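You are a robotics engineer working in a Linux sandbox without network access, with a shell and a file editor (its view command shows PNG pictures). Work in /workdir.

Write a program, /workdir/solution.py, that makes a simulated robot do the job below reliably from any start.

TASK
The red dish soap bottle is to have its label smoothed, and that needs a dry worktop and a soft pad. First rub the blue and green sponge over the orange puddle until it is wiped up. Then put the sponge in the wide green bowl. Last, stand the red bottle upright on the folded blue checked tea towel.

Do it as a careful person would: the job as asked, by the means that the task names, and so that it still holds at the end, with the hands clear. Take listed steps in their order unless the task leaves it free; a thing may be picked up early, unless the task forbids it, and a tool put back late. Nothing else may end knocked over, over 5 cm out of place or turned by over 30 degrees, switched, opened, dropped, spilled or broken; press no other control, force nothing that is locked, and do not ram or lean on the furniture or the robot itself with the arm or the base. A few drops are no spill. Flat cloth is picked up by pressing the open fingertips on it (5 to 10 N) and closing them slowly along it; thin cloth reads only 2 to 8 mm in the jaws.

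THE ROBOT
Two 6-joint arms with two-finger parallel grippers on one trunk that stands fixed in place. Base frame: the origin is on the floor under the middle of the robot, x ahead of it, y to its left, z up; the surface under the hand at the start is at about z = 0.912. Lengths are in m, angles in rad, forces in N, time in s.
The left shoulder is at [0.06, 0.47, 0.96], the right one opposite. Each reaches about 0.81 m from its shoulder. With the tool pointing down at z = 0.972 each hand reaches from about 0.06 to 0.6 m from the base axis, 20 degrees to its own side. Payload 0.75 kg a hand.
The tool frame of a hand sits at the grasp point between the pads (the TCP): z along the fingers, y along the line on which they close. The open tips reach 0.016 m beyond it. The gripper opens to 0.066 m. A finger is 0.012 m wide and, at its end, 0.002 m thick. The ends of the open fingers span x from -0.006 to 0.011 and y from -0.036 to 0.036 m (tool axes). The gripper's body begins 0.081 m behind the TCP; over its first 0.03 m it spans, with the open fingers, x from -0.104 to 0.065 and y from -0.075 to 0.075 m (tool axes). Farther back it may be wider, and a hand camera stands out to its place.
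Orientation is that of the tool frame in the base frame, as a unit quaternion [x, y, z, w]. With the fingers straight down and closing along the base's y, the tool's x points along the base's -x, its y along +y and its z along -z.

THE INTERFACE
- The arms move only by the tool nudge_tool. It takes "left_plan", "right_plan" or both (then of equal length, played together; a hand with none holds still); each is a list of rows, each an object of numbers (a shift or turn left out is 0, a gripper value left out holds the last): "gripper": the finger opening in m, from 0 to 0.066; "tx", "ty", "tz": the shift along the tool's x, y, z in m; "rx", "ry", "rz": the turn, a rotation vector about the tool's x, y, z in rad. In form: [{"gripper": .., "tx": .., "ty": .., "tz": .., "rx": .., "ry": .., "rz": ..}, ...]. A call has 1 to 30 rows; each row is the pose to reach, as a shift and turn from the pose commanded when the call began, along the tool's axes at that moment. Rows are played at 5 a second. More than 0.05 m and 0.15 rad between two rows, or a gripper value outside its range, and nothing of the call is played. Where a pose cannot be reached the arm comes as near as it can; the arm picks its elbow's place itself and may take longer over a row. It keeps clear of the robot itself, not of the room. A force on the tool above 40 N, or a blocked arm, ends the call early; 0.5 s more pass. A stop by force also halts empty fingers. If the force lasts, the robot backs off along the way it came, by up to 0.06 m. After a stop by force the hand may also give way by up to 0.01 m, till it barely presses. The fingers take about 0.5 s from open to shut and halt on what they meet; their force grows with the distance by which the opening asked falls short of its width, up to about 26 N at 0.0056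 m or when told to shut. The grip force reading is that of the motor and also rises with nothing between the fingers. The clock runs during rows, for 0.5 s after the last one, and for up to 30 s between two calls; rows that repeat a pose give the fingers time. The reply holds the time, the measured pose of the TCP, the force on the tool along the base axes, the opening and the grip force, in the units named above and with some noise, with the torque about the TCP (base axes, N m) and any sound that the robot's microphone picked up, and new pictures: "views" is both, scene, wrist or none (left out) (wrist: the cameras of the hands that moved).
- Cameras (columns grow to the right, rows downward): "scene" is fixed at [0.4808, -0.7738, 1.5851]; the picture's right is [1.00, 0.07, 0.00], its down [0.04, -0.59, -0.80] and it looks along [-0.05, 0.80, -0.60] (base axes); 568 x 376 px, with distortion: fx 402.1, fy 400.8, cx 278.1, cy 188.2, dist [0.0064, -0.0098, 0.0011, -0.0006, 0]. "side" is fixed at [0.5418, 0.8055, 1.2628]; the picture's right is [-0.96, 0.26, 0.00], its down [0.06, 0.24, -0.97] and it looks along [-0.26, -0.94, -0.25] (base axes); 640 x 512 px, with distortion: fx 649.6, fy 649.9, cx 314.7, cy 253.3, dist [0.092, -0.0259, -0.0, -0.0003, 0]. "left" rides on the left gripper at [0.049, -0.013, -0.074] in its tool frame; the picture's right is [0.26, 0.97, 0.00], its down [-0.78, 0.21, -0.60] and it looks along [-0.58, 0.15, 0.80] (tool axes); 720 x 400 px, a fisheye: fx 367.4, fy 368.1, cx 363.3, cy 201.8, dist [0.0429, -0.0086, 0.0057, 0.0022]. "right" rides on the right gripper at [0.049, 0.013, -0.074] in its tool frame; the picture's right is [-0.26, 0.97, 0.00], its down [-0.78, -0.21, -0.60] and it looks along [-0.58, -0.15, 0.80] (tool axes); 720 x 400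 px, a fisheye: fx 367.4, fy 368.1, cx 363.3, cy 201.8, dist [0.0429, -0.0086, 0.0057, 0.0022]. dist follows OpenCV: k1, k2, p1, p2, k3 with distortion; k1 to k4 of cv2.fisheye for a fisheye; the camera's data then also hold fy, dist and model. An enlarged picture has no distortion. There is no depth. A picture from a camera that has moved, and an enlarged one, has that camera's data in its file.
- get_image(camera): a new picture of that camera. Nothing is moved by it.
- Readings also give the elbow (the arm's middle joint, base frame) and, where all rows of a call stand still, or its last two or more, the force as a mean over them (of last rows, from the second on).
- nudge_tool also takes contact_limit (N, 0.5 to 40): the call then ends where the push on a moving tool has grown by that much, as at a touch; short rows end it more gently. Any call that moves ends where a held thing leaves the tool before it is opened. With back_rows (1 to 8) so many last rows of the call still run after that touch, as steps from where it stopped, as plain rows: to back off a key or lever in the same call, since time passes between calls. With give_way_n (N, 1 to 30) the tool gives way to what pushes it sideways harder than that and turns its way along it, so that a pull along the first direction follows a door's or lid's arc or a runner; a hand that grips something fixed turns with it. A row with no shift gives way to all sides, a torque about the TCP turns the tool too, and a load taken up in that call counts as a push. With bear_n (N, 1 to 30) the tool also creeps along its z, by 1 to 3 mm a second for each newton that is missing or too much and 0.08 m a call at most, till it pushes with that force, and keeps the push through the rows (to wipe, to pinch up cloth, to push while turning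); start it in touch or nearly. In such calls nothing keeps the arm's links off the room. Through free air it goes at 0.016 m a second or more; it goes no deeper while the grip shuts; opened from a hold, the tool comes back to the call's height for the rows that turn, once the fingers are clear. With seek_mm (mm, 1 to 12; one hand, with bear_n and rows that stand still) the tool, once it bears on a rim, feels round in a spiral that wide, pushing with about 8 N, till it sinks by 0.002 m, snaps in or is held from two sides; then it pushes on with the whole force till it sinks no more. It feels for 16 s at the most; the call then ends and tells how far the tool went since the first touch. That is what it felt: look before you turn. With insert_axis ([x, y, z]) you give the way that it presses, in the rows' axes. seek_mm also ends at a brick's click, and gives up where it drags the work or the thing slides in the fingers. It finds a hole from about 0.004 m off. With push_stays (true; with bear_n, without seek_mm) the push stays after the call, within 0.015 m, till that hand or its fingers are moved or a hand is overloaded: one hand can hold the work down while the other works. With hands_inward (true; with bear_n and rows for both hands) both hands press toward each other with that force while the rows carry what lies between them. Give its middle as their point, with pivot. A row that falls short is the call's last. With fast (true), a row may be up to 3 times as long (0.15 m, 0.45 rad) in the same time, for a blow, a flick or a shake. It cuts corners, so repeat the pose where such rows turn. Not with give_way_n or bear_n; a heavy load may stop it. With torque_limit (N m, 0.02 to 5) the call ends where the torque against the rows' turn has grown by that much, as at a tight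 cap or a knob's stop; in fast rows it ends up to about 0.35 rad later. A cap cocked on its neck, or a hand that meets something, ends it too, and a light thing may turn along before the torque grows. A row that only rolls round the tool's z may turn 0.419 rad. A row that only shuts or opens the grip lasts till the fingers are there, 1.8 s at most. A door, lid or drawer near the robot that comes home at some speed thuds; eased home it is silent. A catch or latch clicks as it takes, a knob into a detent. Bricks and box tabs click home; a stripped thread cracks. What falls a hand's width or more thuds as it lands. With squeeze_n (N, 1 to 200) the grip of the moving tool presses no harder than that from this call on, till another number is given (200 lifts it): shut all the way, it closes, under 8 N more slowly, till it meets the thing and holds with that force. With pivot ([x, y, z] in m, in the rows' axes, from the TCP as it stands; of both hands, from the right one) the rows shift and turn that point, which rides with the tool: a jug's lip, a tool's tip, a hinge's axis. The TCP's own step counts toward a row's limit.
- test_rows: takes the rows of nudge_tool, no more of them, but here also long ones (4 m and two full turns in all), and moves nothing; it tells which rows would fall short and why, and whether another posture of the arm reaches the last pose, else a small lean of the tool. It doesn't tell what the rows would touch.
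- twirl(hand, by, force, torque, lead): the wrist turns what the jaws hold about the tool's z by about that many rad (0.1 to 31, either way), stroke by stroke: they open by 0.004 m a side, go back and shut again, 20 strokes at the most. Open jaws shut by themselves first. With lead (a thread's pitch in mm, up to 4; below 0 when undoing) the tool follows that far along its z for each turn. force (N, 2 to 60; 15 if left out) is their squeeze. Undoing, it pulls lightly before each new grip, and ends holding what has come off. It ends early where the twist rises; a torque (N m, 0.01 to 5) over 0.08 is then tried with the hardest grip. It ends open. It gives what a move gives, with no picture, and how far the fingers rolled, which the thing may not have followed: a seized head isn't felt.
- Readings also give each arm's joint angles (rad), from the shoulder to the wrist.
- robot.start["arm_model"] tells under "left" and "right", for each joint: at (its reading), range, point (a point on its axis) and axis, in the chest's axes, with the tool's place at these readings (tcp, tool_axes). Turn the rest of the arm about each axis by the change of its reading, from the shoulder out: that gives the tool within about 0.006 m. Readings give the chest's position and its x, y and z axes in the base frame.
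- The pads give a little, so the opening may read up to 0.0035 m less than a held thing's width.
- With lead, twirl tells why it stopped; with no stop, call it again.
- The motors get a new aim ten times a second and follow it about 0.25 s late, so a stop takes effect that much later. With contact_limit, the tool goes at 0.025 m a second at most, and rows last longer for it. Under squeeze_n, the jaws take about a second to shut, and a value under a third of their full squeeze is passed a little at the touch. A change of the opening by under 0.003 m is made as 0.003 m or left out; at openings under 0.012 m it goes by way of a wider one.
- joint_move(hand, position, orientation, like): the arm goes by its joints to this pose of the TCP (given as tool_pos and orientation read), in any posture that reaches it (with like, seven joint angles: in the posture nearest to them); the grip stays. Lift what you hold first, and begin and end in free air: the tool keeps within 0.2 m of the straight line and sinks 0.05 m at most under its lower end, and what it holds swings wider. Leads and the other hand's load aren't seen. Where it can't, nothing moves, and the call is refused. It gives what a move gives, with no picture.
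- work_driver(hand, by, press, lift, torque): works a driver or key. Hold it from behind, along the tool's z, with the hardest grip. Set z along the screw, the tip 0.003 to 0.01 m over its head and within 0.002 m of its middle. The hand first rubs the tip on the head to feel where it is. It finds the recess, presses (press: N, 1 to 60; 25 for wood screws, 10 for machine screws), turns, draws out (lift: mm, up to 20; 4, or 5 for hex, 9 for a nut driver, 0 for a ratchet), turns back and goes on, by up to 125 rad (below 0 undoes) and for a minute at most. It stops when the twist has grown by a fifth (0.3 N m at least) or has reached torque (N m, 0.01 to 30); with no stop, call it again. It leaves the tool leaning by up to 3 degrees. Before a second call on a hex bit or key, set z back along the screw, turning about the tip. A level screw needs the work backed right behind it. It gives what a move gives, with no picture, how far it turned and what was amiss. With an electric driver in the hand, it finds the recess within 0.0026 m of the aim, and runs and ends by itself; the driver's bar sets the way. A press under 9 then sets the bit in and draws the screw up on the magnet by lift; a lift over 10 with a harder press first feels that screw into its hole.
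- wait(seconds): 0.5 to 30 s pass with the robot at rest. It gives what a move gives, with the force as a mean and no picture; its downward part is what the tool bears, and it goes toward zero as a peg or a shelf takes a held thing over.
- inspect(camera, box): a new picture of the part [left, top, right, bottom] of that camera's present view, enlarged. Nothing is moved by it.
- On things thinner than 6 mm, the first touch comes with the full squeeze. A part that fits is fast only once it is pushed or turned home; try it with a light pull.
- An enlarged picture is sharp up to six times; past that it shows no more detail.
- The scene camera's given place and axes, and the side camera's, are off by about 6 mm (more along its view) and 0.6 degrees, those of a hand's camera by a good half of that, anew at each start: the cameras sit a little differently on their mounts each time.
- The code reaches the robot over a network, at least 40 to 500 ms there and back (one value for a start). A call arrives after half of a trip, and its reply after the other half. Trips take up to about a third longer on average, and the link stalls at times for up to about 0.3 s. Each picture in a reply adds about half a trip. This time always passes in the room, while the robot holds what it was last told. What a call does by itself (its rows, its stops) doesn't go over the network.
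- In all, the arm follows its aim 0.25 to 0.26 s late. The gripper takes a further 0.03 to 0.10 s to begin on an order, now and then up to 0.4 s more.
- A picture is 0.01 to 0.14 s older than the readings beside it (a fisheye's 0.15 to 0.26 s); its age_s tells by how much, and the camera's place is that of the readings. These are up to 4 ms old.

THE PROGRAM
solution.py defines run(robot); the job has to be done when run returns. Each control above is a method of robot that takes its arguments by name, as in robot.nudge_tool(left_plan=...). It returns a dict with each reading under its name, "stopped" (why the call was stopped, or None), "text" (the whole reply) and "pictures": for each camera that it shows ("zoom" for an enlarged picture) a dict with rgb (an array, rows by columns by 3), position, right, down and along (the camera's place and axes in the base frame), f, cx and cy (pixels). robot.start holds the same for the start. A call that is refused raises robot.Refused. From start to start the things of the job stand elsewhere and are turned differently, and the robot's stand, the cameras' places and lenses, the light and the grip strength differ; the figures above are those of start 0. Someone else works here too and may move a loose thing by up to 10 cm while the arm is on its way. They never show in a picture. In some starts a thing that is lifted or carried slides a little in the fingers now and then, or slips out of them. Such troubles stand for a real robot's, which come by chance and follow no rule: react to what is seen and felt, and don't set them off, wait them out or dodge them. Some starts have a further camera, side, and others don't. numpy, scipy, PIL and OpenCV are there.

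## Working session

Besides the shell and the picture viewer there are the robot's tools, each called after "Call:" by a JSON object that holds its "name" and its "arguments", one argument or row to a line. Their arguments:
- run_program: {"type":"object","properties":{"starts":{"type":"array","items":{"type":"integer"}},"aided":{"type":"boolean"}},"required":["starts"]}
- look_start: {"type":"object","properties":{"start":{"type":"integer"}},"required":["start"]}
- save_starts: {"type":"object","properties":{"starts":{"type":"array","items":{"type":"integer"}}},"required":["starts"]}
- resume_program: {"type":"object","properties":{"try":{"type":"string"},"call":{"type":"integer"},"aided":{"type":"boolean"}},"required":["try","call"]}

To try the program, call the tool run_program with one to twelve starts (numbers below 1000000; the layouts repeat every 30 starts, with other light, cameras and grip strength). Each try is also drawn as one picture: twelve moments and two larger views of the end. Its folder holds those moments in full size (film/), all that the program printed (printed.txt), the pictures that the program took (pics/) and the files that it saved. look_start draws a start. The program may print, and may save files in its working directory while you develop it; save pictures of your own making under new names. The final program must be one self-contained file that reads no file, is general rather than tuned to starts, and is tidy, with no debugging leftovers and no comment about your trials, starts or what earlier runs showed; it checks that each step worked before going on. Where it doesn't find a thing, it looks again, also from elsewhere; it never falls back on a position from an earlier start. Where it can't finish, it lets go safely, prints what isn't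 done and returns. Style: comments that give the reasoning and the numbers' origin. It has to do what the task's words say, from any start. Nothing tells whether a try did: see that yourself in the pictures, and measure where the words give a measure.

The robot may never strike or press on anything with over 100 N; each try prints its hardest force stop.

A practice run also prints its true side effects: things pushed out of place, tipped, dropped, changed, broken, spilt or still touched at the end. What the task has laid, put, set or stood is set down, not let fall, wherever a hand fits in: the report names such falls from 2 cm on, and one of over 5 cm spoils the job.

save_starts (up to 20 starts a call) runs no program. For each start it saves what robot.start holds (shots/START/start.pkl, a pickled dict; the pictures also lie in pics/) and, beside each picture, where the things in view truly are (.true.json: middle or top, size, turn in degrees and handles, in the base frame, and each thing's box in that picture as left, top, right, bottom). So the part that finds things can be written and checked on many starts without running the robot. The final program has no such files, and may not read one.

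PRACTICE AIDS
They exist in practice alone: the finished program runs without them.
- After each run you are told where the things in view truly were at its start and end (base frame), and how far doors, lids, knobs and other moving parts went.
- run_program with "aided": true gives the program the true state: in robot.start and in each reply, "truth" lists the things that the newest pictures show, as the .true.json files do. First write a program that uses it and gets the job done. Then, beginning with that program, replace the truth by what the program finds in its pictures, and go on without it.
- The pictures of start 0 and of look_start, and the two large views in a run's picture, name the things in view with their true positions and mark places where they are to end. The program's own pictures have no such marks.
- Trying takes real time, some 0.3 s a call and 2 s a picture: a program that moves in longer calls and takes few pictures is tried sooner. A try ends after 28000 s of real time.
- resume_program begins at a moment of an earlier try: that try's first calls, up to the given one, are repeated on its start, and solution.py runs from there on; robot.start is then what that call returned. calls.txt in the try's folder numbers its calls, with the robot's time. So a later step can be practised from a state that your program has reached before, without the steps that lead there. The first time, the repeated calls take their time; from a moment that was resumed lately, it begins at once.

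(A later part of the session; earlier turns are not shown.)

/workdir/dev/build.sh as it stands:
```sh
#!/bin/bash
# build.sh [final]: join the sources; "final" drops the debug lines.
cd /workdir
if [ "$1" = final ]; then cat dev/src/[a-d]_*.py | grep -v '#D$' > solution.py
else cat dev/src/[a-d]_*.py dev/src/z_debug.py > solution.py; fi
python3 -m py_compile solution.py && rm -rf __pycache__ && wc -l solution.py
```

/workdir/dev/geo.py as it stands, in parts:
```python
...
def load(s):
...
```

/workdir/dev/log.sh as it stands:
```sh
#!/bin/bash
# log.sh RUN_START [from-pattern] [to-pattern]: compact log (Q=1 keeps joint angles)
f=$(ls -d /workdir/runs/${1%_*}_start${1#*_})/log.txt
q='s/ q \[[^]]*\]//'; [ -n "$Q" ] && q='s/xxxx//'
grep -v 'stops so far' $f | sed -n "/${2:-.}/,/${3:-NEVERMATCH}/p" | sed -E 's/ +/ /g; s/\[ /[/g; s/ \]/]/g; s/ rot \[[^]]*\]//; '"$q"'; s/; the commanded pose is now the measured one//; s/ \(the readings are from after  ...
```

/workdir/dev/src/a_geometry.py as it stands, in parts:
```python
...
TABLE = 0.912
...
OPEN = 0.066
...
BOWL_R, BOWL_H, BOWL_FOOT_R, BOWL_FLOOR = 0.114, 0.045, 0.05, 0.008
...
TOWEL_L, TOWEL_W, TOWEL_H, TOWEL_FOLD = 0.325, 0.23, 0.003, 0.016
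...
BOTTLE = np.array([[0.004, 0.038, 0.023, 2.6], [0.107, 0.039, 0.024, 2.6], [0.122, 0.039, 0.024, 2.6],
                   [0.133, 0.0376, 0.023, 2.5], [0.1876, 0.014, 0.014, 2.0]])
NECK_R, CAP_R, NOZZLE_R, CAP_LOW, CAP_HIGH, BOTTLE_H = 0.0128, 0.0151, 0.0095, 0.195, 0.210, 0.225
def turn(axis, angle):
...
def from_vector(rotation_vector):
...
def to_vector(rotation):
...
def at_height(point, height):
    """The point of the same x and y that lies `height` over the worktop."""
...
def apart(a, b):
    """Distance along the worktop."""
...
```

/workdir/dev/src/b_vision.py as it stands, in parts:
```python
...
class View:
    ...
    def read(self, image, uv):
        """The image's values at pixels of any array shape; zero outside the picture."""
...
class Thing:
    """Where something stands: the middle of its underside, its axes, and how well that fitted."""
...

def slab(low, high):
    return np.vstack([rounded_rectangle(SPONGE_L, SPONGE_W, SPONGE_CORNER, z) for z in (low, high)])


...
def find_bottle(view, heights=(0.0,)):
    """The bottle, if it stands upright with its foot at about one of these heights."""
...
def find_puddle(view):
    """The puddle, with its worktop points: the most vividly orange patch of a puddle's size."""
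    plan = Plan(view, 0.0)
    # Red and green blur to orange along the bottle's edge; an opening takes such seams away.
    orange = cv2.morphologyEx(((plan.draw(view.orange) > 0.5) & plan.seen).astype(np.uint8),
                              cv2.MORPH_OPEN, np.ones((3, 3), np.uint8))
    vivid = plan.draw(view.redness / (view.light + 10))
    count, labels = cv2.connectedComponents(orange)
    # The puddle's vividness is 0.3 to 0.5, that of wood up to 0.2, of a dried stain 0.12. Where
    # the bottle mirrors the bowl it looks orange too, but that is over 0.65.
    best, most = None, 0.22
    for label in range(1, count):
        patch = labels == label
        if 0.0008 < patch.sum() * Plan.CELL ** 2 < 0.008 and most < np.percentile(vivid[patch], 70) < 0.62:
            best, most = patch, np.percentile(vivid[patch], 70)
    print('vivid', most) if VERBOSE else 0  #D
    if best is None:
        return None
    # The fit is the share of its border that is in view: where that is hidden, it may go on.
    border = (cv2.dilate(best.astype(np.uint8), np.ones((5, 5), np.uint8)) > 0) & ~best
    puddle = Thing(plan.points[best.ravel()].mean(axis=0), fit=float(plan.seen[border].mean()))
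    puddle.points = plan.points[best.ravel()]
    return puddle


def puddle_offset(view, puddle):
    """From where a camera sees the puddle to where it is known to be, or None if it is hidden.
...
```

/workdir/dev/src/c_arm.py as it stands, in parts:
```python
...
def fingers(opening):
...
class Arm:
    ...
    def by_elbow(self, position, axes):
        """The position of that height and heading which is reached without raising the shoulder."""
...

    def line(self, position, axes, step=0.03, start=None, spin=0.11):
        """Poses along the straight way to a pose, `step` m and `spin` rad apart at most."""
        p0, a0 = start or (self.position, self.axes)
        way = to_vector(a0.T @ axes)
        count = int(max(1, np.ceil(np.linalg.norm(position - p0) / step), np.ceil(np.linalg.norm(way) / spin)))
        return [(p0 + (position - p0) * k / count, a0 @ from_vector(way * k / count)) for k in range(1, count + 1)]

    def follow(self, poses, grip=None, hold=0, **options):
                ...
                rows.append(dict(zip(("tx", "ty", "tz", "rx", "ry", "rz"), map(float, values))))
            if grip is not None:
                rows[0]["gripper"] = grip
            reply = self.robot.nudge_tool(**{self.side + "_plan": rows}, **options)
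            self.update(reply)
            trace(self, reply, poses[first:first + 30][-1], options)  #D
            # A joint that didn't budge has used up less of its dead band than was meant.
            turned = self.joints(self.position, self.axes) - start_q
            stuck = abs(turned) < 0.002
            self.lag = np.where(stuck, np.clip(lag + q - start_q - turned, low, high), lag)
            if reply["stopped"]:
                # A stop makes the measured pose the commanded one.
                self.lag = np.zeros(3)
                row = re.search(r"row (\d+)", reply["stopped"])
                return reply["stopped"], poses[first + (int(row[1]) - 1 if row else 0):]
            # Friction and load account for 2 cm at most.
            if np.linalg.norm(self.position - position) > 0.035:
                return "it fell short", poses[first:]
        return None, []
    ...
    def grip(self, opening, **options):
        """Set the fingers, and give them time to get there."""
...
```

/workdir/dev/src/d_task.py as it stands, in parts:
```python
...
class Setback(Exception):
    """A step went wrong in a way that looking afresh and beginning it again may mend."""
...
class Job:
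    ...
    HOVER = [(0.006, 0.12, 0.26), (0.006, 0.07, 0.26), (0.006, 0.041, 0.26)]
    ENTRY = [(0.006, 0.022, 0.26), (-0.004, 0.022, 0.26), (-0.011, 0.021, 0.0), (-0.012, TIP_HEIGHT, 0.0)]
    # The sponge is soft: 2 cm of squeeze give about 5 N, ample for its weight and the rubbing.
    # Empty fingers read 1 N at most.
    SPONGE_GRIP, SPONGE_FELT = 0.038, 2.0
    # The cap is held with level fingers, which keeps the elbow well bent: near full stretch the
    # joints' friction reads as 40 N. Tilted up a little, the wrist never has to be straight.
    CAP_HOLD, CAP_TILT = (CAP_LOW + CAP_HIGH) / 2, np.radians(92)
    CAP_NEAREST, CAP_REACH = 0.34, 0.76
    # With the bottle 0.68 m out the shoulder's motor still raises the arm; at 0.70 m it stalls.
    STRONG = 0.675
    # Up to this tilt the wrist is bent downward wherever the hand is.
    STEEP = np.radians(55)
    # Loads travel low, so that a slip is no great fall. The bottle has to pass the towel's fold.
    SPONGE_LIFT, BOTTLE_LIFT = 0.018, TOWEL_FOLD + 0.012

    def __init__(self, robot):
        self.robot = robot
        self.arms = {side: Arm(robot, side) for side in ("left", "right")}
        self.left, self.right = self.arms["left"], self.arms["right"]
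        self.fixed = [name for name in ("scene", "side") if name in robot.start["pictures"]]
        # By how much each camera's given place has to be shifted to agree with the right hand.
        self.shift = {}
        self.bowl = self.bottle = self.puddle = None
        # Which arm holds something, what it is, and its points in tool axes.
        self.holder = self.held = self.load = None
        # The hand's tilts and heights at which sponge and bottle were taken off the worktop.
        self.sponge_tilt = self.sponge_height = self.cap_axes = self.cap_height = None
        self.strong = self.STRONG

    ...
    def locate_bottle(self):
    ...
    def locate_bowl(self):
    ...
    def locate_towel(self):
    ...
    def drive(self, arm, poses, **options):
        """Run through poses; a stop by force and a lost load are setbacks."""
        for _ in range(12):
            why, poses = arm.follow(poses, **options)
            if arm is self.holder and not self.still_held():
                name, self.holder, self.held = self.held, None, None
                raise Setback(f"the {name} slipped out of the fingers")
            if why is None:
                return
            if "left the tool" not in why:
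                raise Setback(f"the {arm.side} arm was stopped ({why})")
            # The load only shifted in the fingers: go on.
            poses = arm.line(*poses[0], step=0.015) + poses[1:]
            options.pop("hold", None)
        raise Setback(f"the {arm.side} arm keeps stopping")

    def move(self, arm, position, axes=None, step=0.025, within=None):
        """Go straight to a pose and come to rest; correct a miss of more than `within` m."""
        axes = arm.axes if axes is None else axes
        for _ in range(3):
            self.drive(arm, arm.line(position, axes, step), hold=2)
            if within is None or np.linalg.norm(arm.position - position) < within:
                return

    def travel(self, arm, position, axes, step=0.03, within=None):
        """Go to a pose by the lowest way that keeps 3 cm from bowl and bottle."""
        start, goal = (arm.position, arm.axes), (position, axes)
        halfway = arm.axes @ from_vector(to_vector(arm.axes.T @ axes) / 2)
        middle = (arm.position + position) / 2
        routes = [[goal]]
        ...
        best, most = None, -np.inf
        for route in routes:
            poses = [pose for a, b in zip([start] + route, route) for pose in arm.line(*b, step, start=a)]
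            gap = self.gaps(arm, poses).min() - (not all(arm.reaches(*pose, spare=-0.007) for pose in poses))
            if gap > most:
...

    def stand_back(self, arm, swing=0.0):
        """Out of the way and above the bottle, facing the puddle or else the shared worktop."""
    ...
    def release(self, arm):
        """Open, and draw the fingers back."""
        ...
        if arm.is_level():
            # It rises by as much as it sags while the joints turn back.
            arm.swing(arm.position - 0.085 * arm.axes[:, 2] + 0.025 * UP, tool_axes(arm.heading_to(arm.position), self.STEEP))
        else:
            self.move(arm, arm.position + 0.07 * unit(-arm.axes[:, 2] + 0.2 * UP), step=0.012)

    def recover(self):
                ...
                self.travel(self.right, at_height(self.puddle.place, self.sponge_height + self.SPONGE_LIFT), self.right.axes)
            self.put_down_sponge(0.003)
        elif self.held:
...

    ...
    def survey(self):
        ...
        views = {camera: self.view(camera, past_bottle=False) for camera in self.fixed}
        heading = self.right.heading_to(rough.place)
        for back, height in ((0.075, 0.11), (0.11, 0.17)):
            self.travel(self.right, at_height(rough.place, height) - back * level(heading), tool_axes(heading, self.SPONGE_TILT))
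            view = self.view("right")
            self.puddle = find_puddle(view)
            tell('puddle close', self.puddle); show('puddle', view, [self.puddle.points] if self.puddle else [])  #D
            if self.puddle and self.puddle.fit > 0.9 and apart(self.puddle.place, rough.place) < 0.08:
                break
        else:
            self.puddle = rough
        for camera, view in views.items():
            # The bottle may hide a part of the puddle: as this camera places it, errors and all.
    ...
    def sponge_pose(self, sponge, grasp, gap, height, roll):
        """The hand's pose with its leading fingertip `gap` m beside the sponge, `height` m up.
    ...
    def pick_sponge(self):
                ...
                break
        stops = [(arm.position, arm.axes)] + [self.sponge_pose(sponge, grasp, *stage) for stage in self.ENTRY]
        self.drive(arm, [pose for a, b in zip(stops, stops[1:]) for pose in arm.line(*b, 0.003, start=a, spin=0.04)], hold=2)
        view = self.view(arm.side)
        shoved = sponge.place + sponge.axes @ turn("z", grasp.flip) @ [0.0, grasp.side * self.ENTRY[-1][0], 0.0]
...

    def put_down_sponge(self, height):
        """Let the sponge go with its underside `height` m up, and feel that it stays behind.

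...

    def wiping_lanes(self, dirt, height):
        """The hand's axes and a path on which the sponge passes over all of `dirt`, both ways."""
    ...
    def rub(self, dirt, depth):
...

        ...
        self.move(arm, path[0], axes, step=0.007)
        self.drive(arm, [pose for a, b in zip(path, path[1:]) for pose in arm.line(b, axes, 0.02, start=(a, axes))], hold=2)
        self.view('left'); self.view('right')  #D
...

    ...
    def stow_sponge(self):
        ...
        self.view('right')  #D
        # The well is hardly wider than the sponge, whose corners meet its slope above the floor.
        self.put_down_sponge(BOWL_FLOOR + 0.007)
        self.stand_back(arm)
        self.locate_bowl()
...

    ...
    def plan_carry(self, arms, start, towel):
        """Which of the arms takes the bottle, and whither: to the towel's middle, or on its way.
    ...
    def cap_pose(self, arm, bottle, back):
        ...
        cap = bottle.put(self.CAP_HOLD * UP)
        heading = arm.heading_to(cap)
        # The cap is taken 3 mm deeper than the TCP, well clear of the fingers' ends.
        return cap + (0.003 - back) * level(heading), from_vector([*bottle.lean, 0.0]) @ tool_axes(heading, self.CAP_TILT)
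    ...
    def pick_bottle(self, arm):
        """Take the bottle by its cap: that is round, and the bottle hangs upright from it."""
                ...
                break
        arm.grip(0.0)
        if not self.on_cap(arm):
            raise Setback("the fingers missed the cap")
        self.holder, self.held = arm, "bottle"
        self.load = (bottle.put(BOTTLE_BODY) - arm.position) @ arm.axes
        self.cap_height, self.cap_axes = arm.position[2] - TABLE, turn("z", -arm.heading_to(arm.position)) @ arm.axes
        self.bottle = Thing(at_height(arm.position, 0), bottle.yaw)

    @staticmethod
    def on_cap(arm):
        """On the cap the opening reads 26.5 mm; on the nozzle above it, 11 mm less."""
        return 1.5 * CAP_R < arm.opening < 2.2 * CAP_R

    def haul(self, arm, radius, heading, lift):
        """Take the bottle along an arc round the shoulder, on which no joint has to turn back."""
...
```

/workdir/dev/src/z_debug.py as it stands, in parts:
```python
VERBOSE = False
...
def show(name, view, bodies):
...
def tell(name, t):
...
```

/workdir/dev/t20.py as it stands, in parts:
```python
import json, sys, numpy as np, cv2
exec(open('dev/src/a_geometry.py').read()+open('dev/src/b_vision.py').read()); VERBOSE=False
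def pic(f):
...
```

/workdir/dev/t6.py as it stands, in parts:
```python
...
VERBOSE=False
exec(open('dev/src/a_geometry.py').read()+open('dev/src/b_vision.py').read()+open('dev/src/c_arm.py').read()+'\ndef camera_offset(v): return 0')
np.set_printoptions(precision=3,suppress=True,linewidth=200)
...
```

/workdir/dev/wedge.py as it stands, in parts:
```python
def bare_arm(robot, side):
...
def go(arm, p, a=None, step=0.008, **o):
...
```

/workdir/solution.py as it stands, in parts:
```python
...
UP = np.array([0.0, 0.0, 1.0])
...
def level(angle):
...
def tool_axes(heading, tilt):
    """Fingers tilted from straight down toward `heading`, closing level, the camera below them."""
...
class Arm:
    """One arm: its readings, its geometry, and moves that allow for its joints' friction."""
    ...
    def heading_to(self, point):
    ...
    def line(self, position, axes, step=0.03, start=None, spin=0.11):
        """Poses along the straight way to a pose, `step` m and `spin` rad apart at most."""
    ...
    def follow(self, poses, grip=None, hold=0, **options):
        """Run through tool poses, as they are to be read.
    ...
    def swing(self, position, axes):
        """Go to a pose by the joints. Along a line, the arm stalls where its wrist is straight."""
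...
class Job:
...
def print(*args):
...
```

```bash
cd /workdir && grep -n -E "^[0-9]+ (15[5-9]|16[0-9]|170)\." runs/015_start8/calls.txt; ls runs/015_start8/pics | grep left.png | tr '\n' ' '; W=170 dev/log.sh 015_8 "standing the" | sed -n '/^ \[15[0-9]/,/^ \[17[0-9]/p'
```

```text
97:97 156.0 s nudge_tool
98:98 156.2 s get_image
99:99 158.4 s nudge_tool
100:100 158.7 s get_image
101:101 160.6 s nudge_tool
102:102 160.8 s get_image
103:103 163.1 s nudge_tool
104:104 164.6 s nudge_tool
105:105 166.9 s nudge_tool
106:106 169.0 s nudge_tool
000_left.png 044_left.png 054_left.png 101_left.png 112_left.png 115_left.png 118_left.png 120_left.png 133_left.png 136_left.png 139_left.png 141_left.png 143_left.png 145_left.png 158_left.png 161_left.png 163_left.png 166_left.png  [151.5 l] p [0.4461 0.1704 1.1099] err [-3.4 -0. -4.6] F [0.0, -1.2, 6.5] w 0.0659 g 0.0 
cap [0.5549 0.071 0.9146] yaw 101.7 lean [1.3 -2.] fit 0.98
 [154.2 l] p [0.452 0.1486 1.1142] err [2. 1.2 -2.7] F [1.3, -1.6, 6.7] w 0.0659 g 0.1 {'swing': 1}
 [156.0 l] p [0.4813 0.1212 1.1087] err [0.5 -0.7 -8.2] F [-10.0, 7.8, -0.1] w 0.0659 g 0.0 
cap [0.5446 0.0572 0.9163] yaw 111.2 lean [0.6 -2.4] fit 0.88
 back 0.09 miss [-10.5 -13.4 -1.6]
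 [158.4 l] p [0.5089 0.0791 1.1176] err [0.6 -0.3 -1.] F [-9.9, 9.8, -1.3] w 0.0659 g 0.0 
cap [0.5487 0.0595 0.9154] yaw 135.7 lean [0.6 -3.2] fit 0.77
 back 0.04 miss [0. 2.4 -1.2]
 [160.6 l] p [0.5391 0.0558 1.1182] err [-0.7 0.3 0.6] F [-12.3, 10.5, -1.8] w 0.0659 g 0.1 
cap [0.5515 0.0615 0.9149] yaw 149.9 lean [0.8 -3.7] fit 0.69
 back 0.0 miss [1.4 1.8 0.4]
 [163.1 l] p [0.54 0.0556 1.1178] err [0.9 -0.2 -0.4] F [-12.1, 10.2, 0.1] w 0.0265 g 32.9 
plan left [0.54 0.0556] -> [0.534 0.308] 1.25 r 0.634 -> 0.501
 [164.6 l] p [0.54 0.0553 1.1179] err [0. -0.3 0.1] F [2.4, -0.9, -7.0] w 0.0265 g 32.9 
 [166.9 l] p [0.5297 0.0636 1.1562] err [-2.9 1.6 10.4] F [0.2, 0.1, -0.3] w 0.0 g 26.7 stopped in row 7: the held thing left the tool 
Setback: the bottle slipped out of the fingers.
 [169.0 l] p [0.5297 0.0636 1.1562] err [0. 0. 0.] F [-0.2, 0.8, -0.3] w 0.0659 g 0.2 
 [171.2 l] p [0.4709 0.1149 1.147] err [5.4 -3.9 -26.8] F [0.2, -1.4, -7.6] w 0.0659 g 0.0 {'swing': 1}
```

```bash
cd /workdir && cat > dev/exp9.py <<'E'
def look(arm, name):
    r = arm.robot.get_image(camera=arm.side)
    for t in r.get('truth') or []:
        if 'soap' in t['name']: print('SNAP', name, t['centre'], t['tilt'], t['foot_top_z'], 'hand', arm.position, 'w', arm.opening)
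    return r
def run(robot):
    arm = bare_arm(robot, 'left'); a = arm.axes; p = arm.position.copy(); arm.band = Arm.LADEN; arm.lag = np.array([0, -0.024, 0.0])
    h = level(arm.heading_to(p))
    look(arm, 'start')
    for k in range(1, 9):
        arm.follow([(p + k * 0.0035 * (UP - 0.35 * h), a)], hold=2); look(arm, k)
        if arm.opening < 0.02: break
    robot.get_image(camera='scene'); robot.get_image(camera='side')
E
dev/build.sh; cat dev/wedge.py dev/exp9.py >> solution.py
```

```text
1446 solution.py
```

Call:
{"name": "resume_program", "arguments": {
  "try": "015_start8",
  "call": 104,
  "aided": true
}}

```text
start 8: the program ran to its end; ended at 172 s after 11 calls; force stops 0; side effects: spare soap is still touched; picture: runs/020_start8/film.png
truly, at the start (base frame, m): block sponge middle [0.406, -0.136, 0.928]; pasta bowl middle [0.65, -0.15, 0.934], turned -90.0 degrees; dish soap squeeze bottle middle [0.58, 0.028, 1.024], turned 15.0 degrees; tea towel middle [0.518, 0.3, 0.915], its own corners [[0.393, 0.142, 0.913], [0.398, 0.143, 0.915], [0.397, 0.15, 0.916], [0.397, 0.155, 0.918]], 26% lying open; dishwasher program dial middle [0.335, -0.345, 0.795], turned to 0.0 degrees (shut 0.0, open 240.0)
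truly, at the end (base frame, m): block sponge middle [0.671, -0.142, 0.946]; pasta bowl middle [0.65, -0.15, 0.934], turned -90.0 degrees; dish soap squeeze bottle middle [0.551, 0.078, 1.025], turned -1.0 degrees; tea towel middle [0.518, 0.3, 0.915], its own corners [[0.393, 0.142, 0.913], [0.398, 0.143, 0.915], [0.397, 0.15, 0.916], [0.397, 0.155, 0.918]], 26% lying open; colander middle [0.84, 0.13, 0.974], turned -80.0 degrees; dishwasher program dial middle [0.335, -0.345, 0.795], turned to 0.0 degrees (shut 0.0, open 240.0); top left unit drawer middle [0.606, 0.22, 0.776], slid to 0.0 (shut 0.0, open 0.6); tumbler middle [0.49, -0.49, 0.958], turned -90.0 degrees; measuring jug middle [0.89, -0.17, 0.984], turned -60.0 degrees
truly, parts that move: dishwasher program dial turns from 0 (shut) to 240 (open) degrees: 0 at the start, 0 to 0 on the way, 0 at the end; top left unit drawer slides from 0 (shut) to 600 (open) mm: 0 at the start, 0 to 0 on the way, 0 at the end; second left unit drawer slides from 0 (shut) to 600 (open) mm: 0 at the start, 0 to 0 on the way, 0 at the end; dial turns from 0 (shut) to 355 (open) degrees: 0 at the start, 0 to 0 on the way, 0 at the end
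```

```bash
cd /workdir && dev/log.sh 020_8;  python3 dev/mont.py 3 480 runs/015_start8/pics/120_left.png $(ls runs/020_start8/pics/*left.png | tail -8)
```

```text
SNAP start [0.553, 0.075, 1.025] 0 [0.912, 1.137] hand [0.54 0.0552 1.1177] w 0.0265
 [166.2 l] p [0.5395 0.0552 1.1179] err [0.4 -0.8 -3.3] F [14.8, -14.2, -9.1] w 0.0265 g 33.1 
SNAP 1 [0.552, 0.076, 1.025] 1 [0.912, 1.138] hand [0.5395 0.0552 1.1179] w 0.0265
 [167.8 l] p [0.5379 0.0565 1.1244] err [-0.2 -0.3 -0.3] F [11.6, -11.0, -11.9] w 0.0265 g 33.0 
SNAP 2 [0.551, 0.077, 1.031] 0 [0.918, 1.144] hand [0.5379 0.0565 1.1244] w 0.0265
 [169.4 l] p [0.5381 0.0588 1.1281] err [0.9 1.2 -0.1] F [13.0, -9.4, -10.2] w 0.0265 g 33.2 
SNAP 3 [0.552, 0.079, 1.025] 0 [0.912, 1.137] hand [0.5381 0.0588 1.1281] w 0.0265
 [171.0 l] p [0.5339 0.06 1.1434] err [-2.4 1.6 11.7] F [6.1, -6.6, -6.6] w 0.014 g 33.0 
SNAP 4 [0.551, 0.078, 1.025] 0 [0.912, 1.138] hand [0.5339 0.06 1.1434] w 0.014
```

View /workdir/dev/b.png

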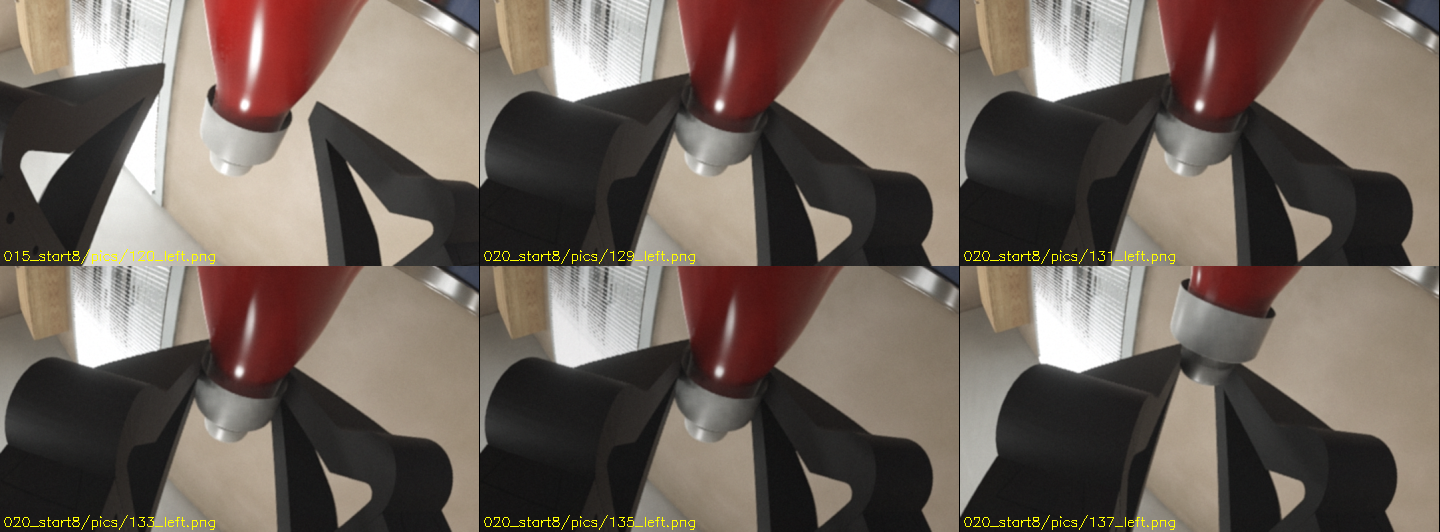

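```bash
cd /workdir && grep -E "^[0-9]+ (24[5-9]|25[0-9])\." runs/015_start21/calls.txt; cat > dev/exp10.py <<'E'
def look(arm, name):
    r = arm.robot.get_image(camera='scene')
    for t in r.get('truth') or []:
        if 'soap' in t['name']: print('SNAP', name, t['centre'], t['tilt'], t['foot_top_z'], 'hand', arm.position, 'w', arm.opening)
    return r
def run(robot):
    arm = bare_arm(robot, 'right'); a = arm.axes; p = arm.position.copy()
    h = level(arm.heading_to(p))
    look(arm, 'start')
    for k in (0.02, 0.04, 0.07, 0.11):
        arm.follow(arm.line(p - k * h + 0.008 * UP, a, 0.01), hold=1); look(arm, k)
    arm.swing(arm.position - 0.03 * h + 0.02 * UP, tool_axes(arm.heading_to(arm.position), Job.STEEP)); look(arm, 'swung')
E
dev/build.sh; cat dev/wedge.py dev/exp10.py >> solution.py
```

```text
168 245.8 s nudge_tool
169 245.9 s get_image
170 247.9 s nudge_tool
171 250.5 s nudge_tool
172 252.3 s nudge_tool
173 254.3 s joint_move
174 257.9 s nudge_tool
175 258.0 s get_image
176 258.4 s get_image
177 258.6 s get_image
178 258.8 s get_image
179 259.0 s get_image
180 259.5 s get_image
1446 solution.py
```

Call:
{"name": "resume_program", "arguments": {
  "try": "015_start21",
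  "call": 172,
  "aided": true
}}

```text
start 21: the program ran to its end; ended at 262 s after 11 calls; force stops 0; side effects: none; picture: runs/021_start21/film.png
truly, at the start (base frame, m): block sponge middle [0.433, -0.231, 0.928]; pasta bowl middle [0.65, -0.15, 0.934], turned -90.0 degrees; dish soap squeeze bottle middle [0.629, 0.053, 1.024], turned -40.0 degrees; tea towel middle [0.518, 0.3, 0.915], its own corners [[0.393, 0.142, 0.913], [0.398, 0.143, 0.915], [0.397, 0.15, 0.916], [0.397, 0.155, 0.918]], 26% lying open; dishwasher program dial middle [0.335, -0.345, 0.795], turned to 0.0 degrees (shut 0.0, open 240.0)
truly, at the end (base frame, m): block sponge middle [0.656, -0.156, 0.938]; pasta bowl middle [0.65, -0.15, 0.934], turned -90.0 degrees; dish soap squeeze bottle middle [0.606, 0.042, 1.024], turned -45.0 degrees; tea towel middle [0.518, 0.3, 0.915], its own corners [[0.393, 0.142, 0.913], [0.398, 0.143, 0.915], [0.397, 0.15, 0.916], [0.397, 0.155, 0.918]], 26% lying open; colander middle [0.84, 0.13, 0.974], turned -80.0 degrees; measuring jug middle [0.89, -0.17, 0.984], turned -60.0 degrees; top left unit drawer middle [0.606, 0.22, 0.776], slid to 0.0 (shut 0.0, open 0.6)
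truly, parts that move: dishwasher program dial turns from 0 (shut) to 240 (open) degrees: 0 at the start, 0 to 0 on the way, 0 at the end; top left unit drawer slides from 0 (shut) to 600 (open) mm: 0 at the start, 0 to 0 on the way, 0 at the end; second left unit drawer slides from 0 (shut) to 600 (open) mm: 0 at the start, 0 to 0 on the way, 0 at the end; dial turns from 0 (shut) to 355 (open) degrees: 0 at the start, 0 to 0 on the way, 0 at the end
```

```bash
cd /workdir && Q=1 dev/log.sh 021_21
```

```text
SNAP start [0.606, 0.042, 1.024] 0 [0.912, 1.137] hand [0.5991 0.0572 1.1086] w 0.0657
 [253.9 r] p [0.586 0.045 1.1012] err [1.2 1.8 -15.4] F [22.8, 22.4, 0.4] w 0.0657 g 0.1 q [0.78 0.71 1.04 0.08 -0.22 -0.12] 
SNAP 0.02 [0.606, 0.042, 1.024] 0 [0.912, 1.137] hand [0.586 0.045 1.1012] w 0.0657
 [255.5 r] p [0.5711 0.0296 1.1172] err [0.6 0.4 0.6] F [18.9, 19.9, 0.5] w 0.0657 g 0.1 q [0.78 0.62 1.17 0.04 -0.27 -0.08] 
SNAP 0.04 [0.606, 0.042, 1.024] 0 [0.912, 1.137] hand [0.5711 0.0296 1.1172] w 0.0657
 [257.3 r] p [0.5497 0.006 1.119] err [0.6 -2.3 2.4] F [18.4, 15.7, -0.1] w 0.0657 g 0.1 q [0.78 0.5 1.36 0.05 -0.36 -0.1] 
SNAP 0.07 [0.606, 0.042, 1.024] 0 [0.912, 1.137] hand [0.5497 0.006 1.119] w 0.0657
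 [259.1 r] p [0.5194 -0.0203 1.1184] err [-1.1 -0.6 1.8] F [15.9, 13.9, -0.7] w 0.0657 g 0.2 q [0.78 0.38 1.58 0.06 -0.45 -0.1] 
SNAP 0.11 [0.606, 0.042, 1.024] 0 [0.912, 1.137] hand [0.5194 -0.0203 1.1184] w 0.0657
 [261.4 r] p [0.5011 -0.0361 1.1038] err [3.1 5.2 -34.6] F [-1.0, -0.8, -8.8] w 0.0657 g 0.0 q [0.78 0.36 1.18 0. 0.7 -0.] {'swing': 1}
TEXT time: 261.4 | left_tool_pos: [0.2422, 0.2437, 1.1697] | left_orientation: [0.429, 0.899, -0.034, 0.079] | left_wrist_force: [0.0, -0.2, -0.3] | left_moment: [0.02, 0.0, 0.01] | left_gripper_width
SNAP swung [0.606, 0.042, 1.024] 0 [0.912, 1.137] hand [0.5011 -0.0361 1.1038] w 0.0657
```

```bash
cd /workdir && python3 - <<'E'
import pickle
d=pickle.load(open('shots/0/start.pkl','rb'))
for j in d['arm_model']['left']['joints'] if 'joints' in d['arm_model']['left'] else d['arm_model']['left'].items(): print(j)
E
for s in 6 8 10 11 12 18 22 24; do Q=1 W=220 dev/log.sh 015_$s "standing the" | grep -B1 "swing" | tail -2; done
```

```text
('at', [1.05819, 0.45379, 0.0, 0.62134, 0.0, 2.07834, 1.0561])
('range', [[-3.05433, 3.05433], [-1.81514, 1.22173], [0.0, 0.0], [0.03491, 3.10669], [-3.05433, 3.05433], [-1.8326, 2.19911], [-3.05433, 3.05433]])
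('point', [[0.06, 0.47, -0.0481], [0.06, 0.47, 0.0], [0.06, 0.47, 0.0], [0.1508, 0.3088, 0.2435], [0.237, 0.1554, 0.3387], [0.2802, 0.0788, 0.3862], [0.2796, 0.0799, 0.2815]])
('axis', [[0.0, 0.0, -1.0], [0.8715, 0.4905, 0.0], [0.0, 0.0, 0.0], [0.8715, 0.4905, 0.0], [-0.4314, 0.7665, -0.4757], [0.8715, 0.4904, 0.0], [0.0058, -0.0103, 0.9999]])
('slides', [False, False, False, False, False, False, False])
('tcp', [0.2791, 0.0808, 0.1865])
('tool_axes', [[-1.0, 0.0013, 0.005], [0.0014, 0.9999, 0.0103], [-0.005, 0.0103, -0.9999]])
 [215.3 l] p [0.5241 0.2649 1.1237] err [0.6 1.5 0.1] F [1.7, 0.7, 2.3] w 0.0655 g 0.0 q [0.42 -0.01 2.15 0.02 -0.69 -0.02] 
 [217.8 l] p [0.45 0.2975 1.1205] err [3.3 -1.1 -17.9] F [1.6, -1.8, -7.3] w 0.0655 g 0.0 q [0.42 -0.3 1.95 -0.02 0.57 0.02] {'swing': 1}
 [240.3 l] p [0.5347 0.3093 1.1226] err [-0.2 0. 0.2] F [-0.6, 1.1, 5.4] w 0.0659 g 0.0 q [0.33 -0.03 2.17 0.01 -0.7 -0.05] 
 [242.7 l] p [0.4576 0.3348 1.1189] err [2.9 -1.3 -18.] F [1.1, -1.8, -8.2] w 0.0659 g 0.2 q [0.33 -0.32 1.97 -0.01 0.57 0.] {'swing': 1}
 [244.5 l] p [0.5275 0.2663 1.1126] err [-0.2 0.2 0.4] F [2.0, -1.2, 3.7] w 0.0655 g 0.1 q [0.41 -0. 2.15 0.01 -0.65 0.04] 
 [246.9 l] p [0.4526 0.2985 1.1126] err [3. -1.2 -18.7] F [2.1, -0.8, -7.9] w 0.0655 g 0.0 q [0.41 -0.29 1.97 0. 0.55 -0.] {'swing': 1}
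 [216.3 l] p [0.5159 0.1987 1.1171] err [-0.1 -0.1 0.2] F [-2.4, 1.9, 2.7] w 0.0658 g 0.0 q [0.53 0.05 2.06 -0.01 -0.61 0.04] 
 [218.9 l] p [0.4467 0.2416 1.1163] err [3.5 -0.7 -19.8] F [3.6, 0.0, -8.3] w 0.0658 g 0.0 q [0.53 -0.22 1.88 0.01 0.56 -0.01] {'swing': 1}
 [146.5 l] p [0.4651 0.246 1.1166] err [-0.1 -0.1 -0.4] F [-1.2, -0.9, -2.4] w 0.0655 g 0.2 q [0.51 -0.16 2.3 0.02 -0.65 0.01] 
 [148.9 l] p [0.3924 0.2854 1.1202] err [1.7 -1.2 -15.1] F [0.7, -0.9, -10.6] w 0.0655 g 0.1 q [0.51 -0.46 2.08 0. 0.6 -0.] {'swing': 1}
 [277.3 l] p [0.5072 0.2949 1.115] err [0. 0.3 0.2] F [1.4, -0.9, 3.4] w 0.066 g 0.0 q [0.37 -0.11 2.24 -0. -0.62 -0.04] 
 [279.6 l] p [0.4307 0.3258 1.1189] err [2.5 -0.1 -16.2] F [0.7, 1.9, -10.4] w 0.066 g 0.1 q [0.37 -0.4 2.03 -0.01 0.58 0.] {'swing': 1}
 [176.8 l] p [0.5199 0.2475 1.116] err [-0.2 0.1 1.4] F [1.6, 0.9, 2.3] w 0.0657 g 0.1 q [0.46 -0.01 2.13 0.02 -0.6 0.05] 
 [178.9 l] p [0.4458 0.2825 1.1169] err [2.6 -1.4 -19.3] F [1.6, 0.4, -8.5] w 0.0657 g 0.1 q [0.45 -0.29 1.95 -0. 0.56 0.] {'swing': 1}
 [129.9 l] p [0.4713 0.2582 1.134] err [-0.2 0.2 0.3] F [1.5, -1.3, 5.5] w 0.0657 g 0.0 q [0.48 -0.14 2.3 0.01 -0.78 -0.] 
 [132.3 l] p [0.3994 0.2957 1.127] err [2.5 -0.5 -16.3] F [1.3, 0.3, -9.2] w 0.0657 g 0.0 q [0.48 -0.45 2.05 -0. 0.62 0.] {'swing': 1}
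```

```bash
cd /workdir && python3 - <<'E'
import re
def sub(path, old, new):
    s=open(path).read(); assert s.count(old)==1, (path, old[:60], s.count(old)); open(path,'w').write(s.replace(old,new))
B,C,D='dev/src/b_vision.py','dev/src/c_arm.py','dev/src/d_task.py'
sub(B,'''def slab(low, high):''','''class Puddle(Thing):
    """A puddle has no set shape, so the worktop points that it covers are kept."""

    def __init__(self, points, fit=1.0):
        super().__init__(points.mean(axis=0), fit=fit)
        self.points = points


def slab(low, high):''')
sub(B,'''    puddle = Thing(plan.points[best.ravel()].mean(axis=0), fit=float(plan.seen[border].mean()))
    puddle.points = plan.points[best.ravel()]
    return puddle
''','''    return Puddle(plan.points[best.ravel()], float(plan.seen[border].mean()))
''')
sub(B,'"""The puddle, with its worktop points: the most vividly orange patch of a puddle\'s size."""','"""The most vividly orange patch of a puddle\'s size."""')
sub(B,"    print('vivid', most) if VERBOSE else 0  #D\n","")
sub(C,'''    def line(self, position, axes, step=0.03, start=None, spin=0.11):
        """Poses along the straight way to a pose, `step` m and `spin` rad apart at most."""
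        p0, a0 = start or (self.position, self.axes)
        way = to_vector(a0.T @ axes)
        count = int(max(1, np.ceil(np.linalg.norm(position - p0) / step), np.ceil(np.linalg.norm(way) / spin)))
        return [(p0 + (position - p0) * k / count, a0 @ from_vector(way * k / count)) for k in range(1, count + 1)]
''','''    def polar(self, point):
        """A point's distance and heading from the shoulder."""
        return np.array([apart(self.shoulder, point), self.heading_to(point)])

    def through(self, stops, step, spin=0.11):
        """Poses along straight ways from here through the stops, `step` m and `spin` rad apart at most."""
        poses = []
        for (p0, a0), (p1, a1) in zip([(self.position, self.axes)] + stops, stops):
            way = to_vector(a0.T @ a1)
            count = int(max(1, np.ceil(np.linalg.norm(p1 - p0) / step), np.ceil(np.linalg.norm(way) / spin)))
            poses += [(p0 + (p1 - p0) * k / count, a0 @ from_vector(way * k / count)) for k in range(1, count + 1)]
        return poses
''')
sub(C,'''            stuck = abs(turned) < 0.002
''','''            stuck = abs(turned) < 0.002
            print('JOINTS', self.side[0], int(self.band is self.LADEN), len(rows), int(bool(reply['stopped']) or 'bear_n' in options), *(np.r_[q, lag - self.lag, q - start_q, turned - q + start_q] * 1000).round(1))  #D
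''')
sub(D,"poses = arm.line(*poses[0], step=0.015) + poses[1:]","poses = arm.through(poses[:1], 0.015) + poses[1:]")
sub(D,"self.drive(arm, arm.line(position, axes, step), hold=2)","self.drive(arm, arm.through([(position, axes)], step), hold=2)")
sub(D,"poses = [pose for a, b in zip([start] + route, route) for pose in arm.line(*b, step, start=a)]","poses = arm.through(route, step)")
sub(D,'''        stops = [(arm.position, arm.axes)] + [self.sponge_pose(sponge, grasp, *stage) for stage in self.ENTRY]
        self.drive(arm, [pose for a, b in zip(stops, stops[1:]) for pose in arm.line(*b, 0.003, start=a, spin=0.04)], hold=2)
''','''        self.drive(arm, arm.through([self.sponge_pose(sponge, grasp, *stage) for stage in self.ENTRY], 0.003, spin=0.04), hold=2)
''')
sub(D,"self.drive(arm, [pose for a, b in zip(path, path[1:]) for pose in arm.line(b, axes, 0.02, start=(a, axes))], hold=2)","self.drive(arm, arm.through([(point, axes) for point in path[1:]], 0.02), hold=2)")
sub(D,'''            # It rises by as much as it sags while the joints turn back.
            arm.swing(arm.position - 0.085 * arm.axes[:, 2] + 0.025 * UP, tool_axes(arm.heading_to(arm.position), self.STEEP))
''','''            # The hand sags by up to 4 cm in a swing, which would wedge it on the bottle's shoulder.
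            radius, heading = arm.polar(arm.position)
            back = np.clip(radius - self.LEVEL_NEAREST, 0.0, 0.10)
            self.move(arm, arm.position - back * level(heading) + 0.01 * UP, step=0.012)
            arm.swing(arm.position + 0.03 * UP, tool_axes(heading, self.STEEP))
''')
sub(D,'''    CAP_NEAREST, CAP_REACH = 0.34, 0.76
''','''    # How near to the shoulder a level hand can come, and between which distances it can work.
    LEVEL_NEAREST, CAP_NEAREST, CAP_REACH = 0.29, 0.35, 0.76
''')
sub(D,'''        heading = self.right.heading_to(rough.place)
        for back, height in ((0.075, 0.11), (0.11, 0.17)):
            self.travel(self.right, at_height(rough.place, height) - back * level(heading), tool_axes(heading, self.SPONGE_TILT))
            view = self.view("right")
            self.puddle = find_puddle(view)
            tell('puddle close', self.puddle); show('puddle', view, [self.puddle.points] if self.puddle else [])  #D
            if self.puddle and self.puddle.fit > 0.9 and apart(self.puddle.place, rough.place) < 0.08:
                break
        else:
            self.puddle = rough
''','''        self.puddle, heading = rough, self.right.heading_to(rough.place)
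        # From these places the puddle shows between the picture's upper edge and the fingertips.
        for back, height in ((0.085, 0.11), (0.085, 0.11), (0.14, 0.17)):
            self.travel(self.right, at_height(self.puddle.place, height) - back * level(heading), tool_axes(heading, self.SPONGE_TILT))
            view = self.view("right")
            close = find_puddle(view)
            tell('puddle close', close); show('puddle', view, [close.points] if close else [])  #D
            if close and close.fit > 0.9 and apart(close.place, rough.place) < 0.08:
                self.puddle = close
                break
            # A part of it still tells where to aim.
            offset = puddle_offset(view, self.puddle)
            if offset is not None:
                self.puddle = Puddle(self.puddle.points - offset)
''')
s=open(D).read()
a=s.index('    def put_down_sponge'); b=s.index('    def wiping_lanes')
s=s[:a]+'''    def put_down_sponge(self, floor):
        """Let the sponge go on a floor `floor` m over the worktop, and feel that it stays behind.

        It is too soft for its touch to be felt through the joints' friction, so this goes by the
        height at which it was picked up. Turned askew by a few degrees, it wedges in the open
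        fingers. They then slide down its sides, nearly to the floor, and twist till it lies square.
        """
        arm = self.right
        place, axes = at_height(arm.position, self.sponge_height + floor), arm.axes
        self.holder = self.held = None
        for depth in (0.0, 0.007, 0.008, 0.009):
            self.move(arm, place + 0.006 * UP, axes, step=0.008, within=0.007)
            arm.grip(OPEN)
            if depth:
                self.move(arm, place - depth * UP, axes, step=0.005, within=0.003)
                self.drive(arm, arm.through([(place - depth * UP, turn("z", angle) @ axes) for angle in (0.26, -0.26, 0.0)], 0.005))
            self.move(arm, place + 0.034 * UP, axes, step=0.008, within=0.008)
            arm.grip(self.SPONGE_GRIP)
            if arm.squeeze < self.SPONGE_FELT:
                return self.release(arm)
        self.holder, self.held = arm, "sponge"
        raise Setback("the sponge sticks in the fingers")

'''+s[b:]
a=s.index('    def haul'); b=s.index('def run(robot)')
s=s[:a]+'''    def held_at(self, arm):
        """The held bottle's distance and heading from the shoulder, as the fixed cameras would see it."""
        return arm.polar(arm.position) - self.cap_error

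    def haul(self, arm, radius, heading, lift):
        """Take the bottle along an arc round the shoulder, on which no joint has to turn back."""
        start = np.r_[self.held_at(arm), arm.position[2] - TABLE]
        end = np.array([radius, heading, self.cap_height + lift])
        # Rows of 14 mm along the worktop, or 7 mm up or down.
        count = 1 + int(np.linalg.norm((end - start) * [1, radius, 2]) / 0.014)
        poses = []
        for radius, heading, height in np.linspace(start, end, count + 1)[1:] + np.r_[self.cap_error, 0.0]:
            position, axes = at_height(arm.shoulder + radius * level(heading), height), turn("z", heading) @ self.cap_axes
            poses.append((arm.by_elbow(position, axes) if start[0] > self.strong else position, axes))
        self.drive(arm, poses, hold=2)

    def carry_bottle(self, arm, goal):
        """Lift the bottle and carry it in short legs, after each of which height and grip are checked."""
        start, end = self.held_at(arm), arm.polar(goal)
        arm.band = arm.LADEN
        self.drive(arm, [(arm.position, arm.axes)], hold=1)
        if end[0] < start[0] - 0.01 and arm.position[2] < TABLE + self.cap_height + 0.01:
            # Rising at this slant is the shoulder's work alone, and so shows whether it is up to it.
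            start[0] -= 0.35 * self.BOTTLE_LIFT
        for point in np.linspace(start, end, 2 + int(np.linalg.norm((end - start) * [1, start[0]]) / 0.07)):
            for _ in range(3):
                self.haul(arm, *point, self.BOTTLE_LIFT)
                if not self.on_cap(arm):
                    raise Setback("the bottle has slid in the fingers")
                sag = TABLE + self.cap_height + self.BOTTLE_LIFT - arm.position[2]
                if abs(sag) < 0.005:
                    break
            if sag > 0.01:
                self.strong = min(self.strong, self.held_at(arm)[0] - 0.015)
                raise Setback("the arm can't bear the bottle so far out")

    def put_down_bottle(self, arm):
        """Lower the bottle till the hand bears on it with 5 N, and let go."""
        # Caught by its nozzle, it hangs that much lower, if it doesn't stand already.
        standing = TABLE + self.cap_height + (0.0 if self.on_cap(arm) else BOTTLE_H - CAP_HIGH)
        if arm.position[2] > standing + 0.016:
            self.haul(arm, *self.held_at(arm), standing + 0.013 - TABLE - self.cap_height)
        for _ in range(3):
            before = arm.position[2]
            self.drive(arm, [(arm.position, arm.axes)], hold=9, bear_n=5, insert_axis=(-UP @ arm.axes).tolist())
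            if arm.position[2] < standing + TOWEL_H + 0.005 or before - arm.position[2] < 0.003:
                break
        self.bottle = Thing(at_height(arm.position, 0))
        self.release(arm)

    def stand_bottle(self):
        for _ in range(6):
            self.locate_bottle()
            towel = self.locate_towel()
            # So near the middle, the foot is 2.5 cm or more from any edge.
            if apart(self.bottle.place, towel.place) < TOWEL_W / 2 - BOTTLE[0, 1] - 0.025:
                return
            self.locate_bowl()
            arm, _ = self.plan_carry([self.left, self.right], self.bottle.place, towel)
            self.pick_bottle(arm)
            place = self.bottle.place
            for _ in range(3):
                _, place = self.plan_carry([arm], place, towel)
                self.carry_bottle(arm, place)
                # The towel may have been moved meanwhile.
                aimed, towel = towel, self.locate_towel()
                if apart(aimed.place, towel.place) < 0.035:
                    break
            self.put_down_bottle(arm)
            self.stand_back(arm)
        raise Setback("the bottle doesn't stand on the towel")


'''+s[b:]
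open(D,'w').write(s)
sub(D,"self.put_down_sponge(0.003)","self.put_down_sponge(0.0)")
sub(D,'''        # The well is hardly wider than the sponge, whose corners meet its slope above the floor.
        self.put_down_sponge(BOWL_FLOOR + 0.007)
''','''        self.put_down_sponge(BOWL_FLOOR)
''')
sub(D,'''        heading = arm.heading_to(cap)
        # The cap is taken''','''        radius, heading = arm.polar(cap)
        back = min(back, radius - self.LEVEL_NEAREST)
        # The cap is taken''')
sub(D,'''        arm.grip(0.0)
        if not self.on_cap(arm):
            raise Setback("the fingers missed the cap")
''','''        arm.grip(0.0)
        if not self.on_cap(arm):
            raise Setback("the fingers missed the cap")
        # A level hand's reading is up to 3 cm off. The way is planned in the cameras' terms, so
        # the difference is noted, from a new look if the arm leaves the view free.
        seen = find_bottle(self.view(self.fixed[0], past_bottle=False))
        tell('gripped', seen)  #D
        if seen and seen.fit > 0.45 and apart(seen.place, arm.position) < 0.05:
            self.bottle = seen
        self.cap_error = arm.polar(arm.position) - arm.polar(self.bottle.place)
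        print('cap error', self.cap_error)  #D
''')
sub(D,"        self.bottle = Thing(at_height(arm.position, 0), bottle.yaw)\n","")
sub(D,'''        self.sponge_tilt = self.sponge_height = self.cap_axes = self.cap_height = None
''','''        self.sponge_tilt = self.sponge_height = self.cap_axes = self.cap_height = self.cap_error = None
''')
E
grep -n "arm.line\|\.line(" dev/src/*.py; dev/build.sh; sed -i "s/grep -v 'stops so far'/grep -v 'stops so far\\\\|^JOINTS\\\\|^TEXT'/" dev/log.sh; cat dev/log.sh
```

```text
1482 solution.py
#!/bin/bash
# log.sh RUN_START [from-pattern] [to-pattern]: compact log (Q=1 keeps joint angles)
f=$(ls -d /workdir/runs/${1%_*}_start${1#*_})/log.txt
q='s/ q \[[^]]*\]//'; [ -n "$Q" ] && q='s/xxxx//'
grep -v 'stops so far\|^JOINTS\|^TEXT' $f | sed -n "/${2:-.}/,/${3:-NEVERMATCH}/p" | sed -E 's/ +/ /g; s/\[ /[/g; s/ \]/]/g; s/ rot \[[^]]*\]//; '"$q"'; s/; the commanded pose is now the measured one//; s/ \(the readings are from after the stop\)//; s/ \((right|left) hand\)//; s/the force on the tool passed its limit/FORCE/; s/ yaw 0.0 lean \[0. 0.\]//; s/ lean \[0. 0.\]//' | cut -c1-${W:-200}
```

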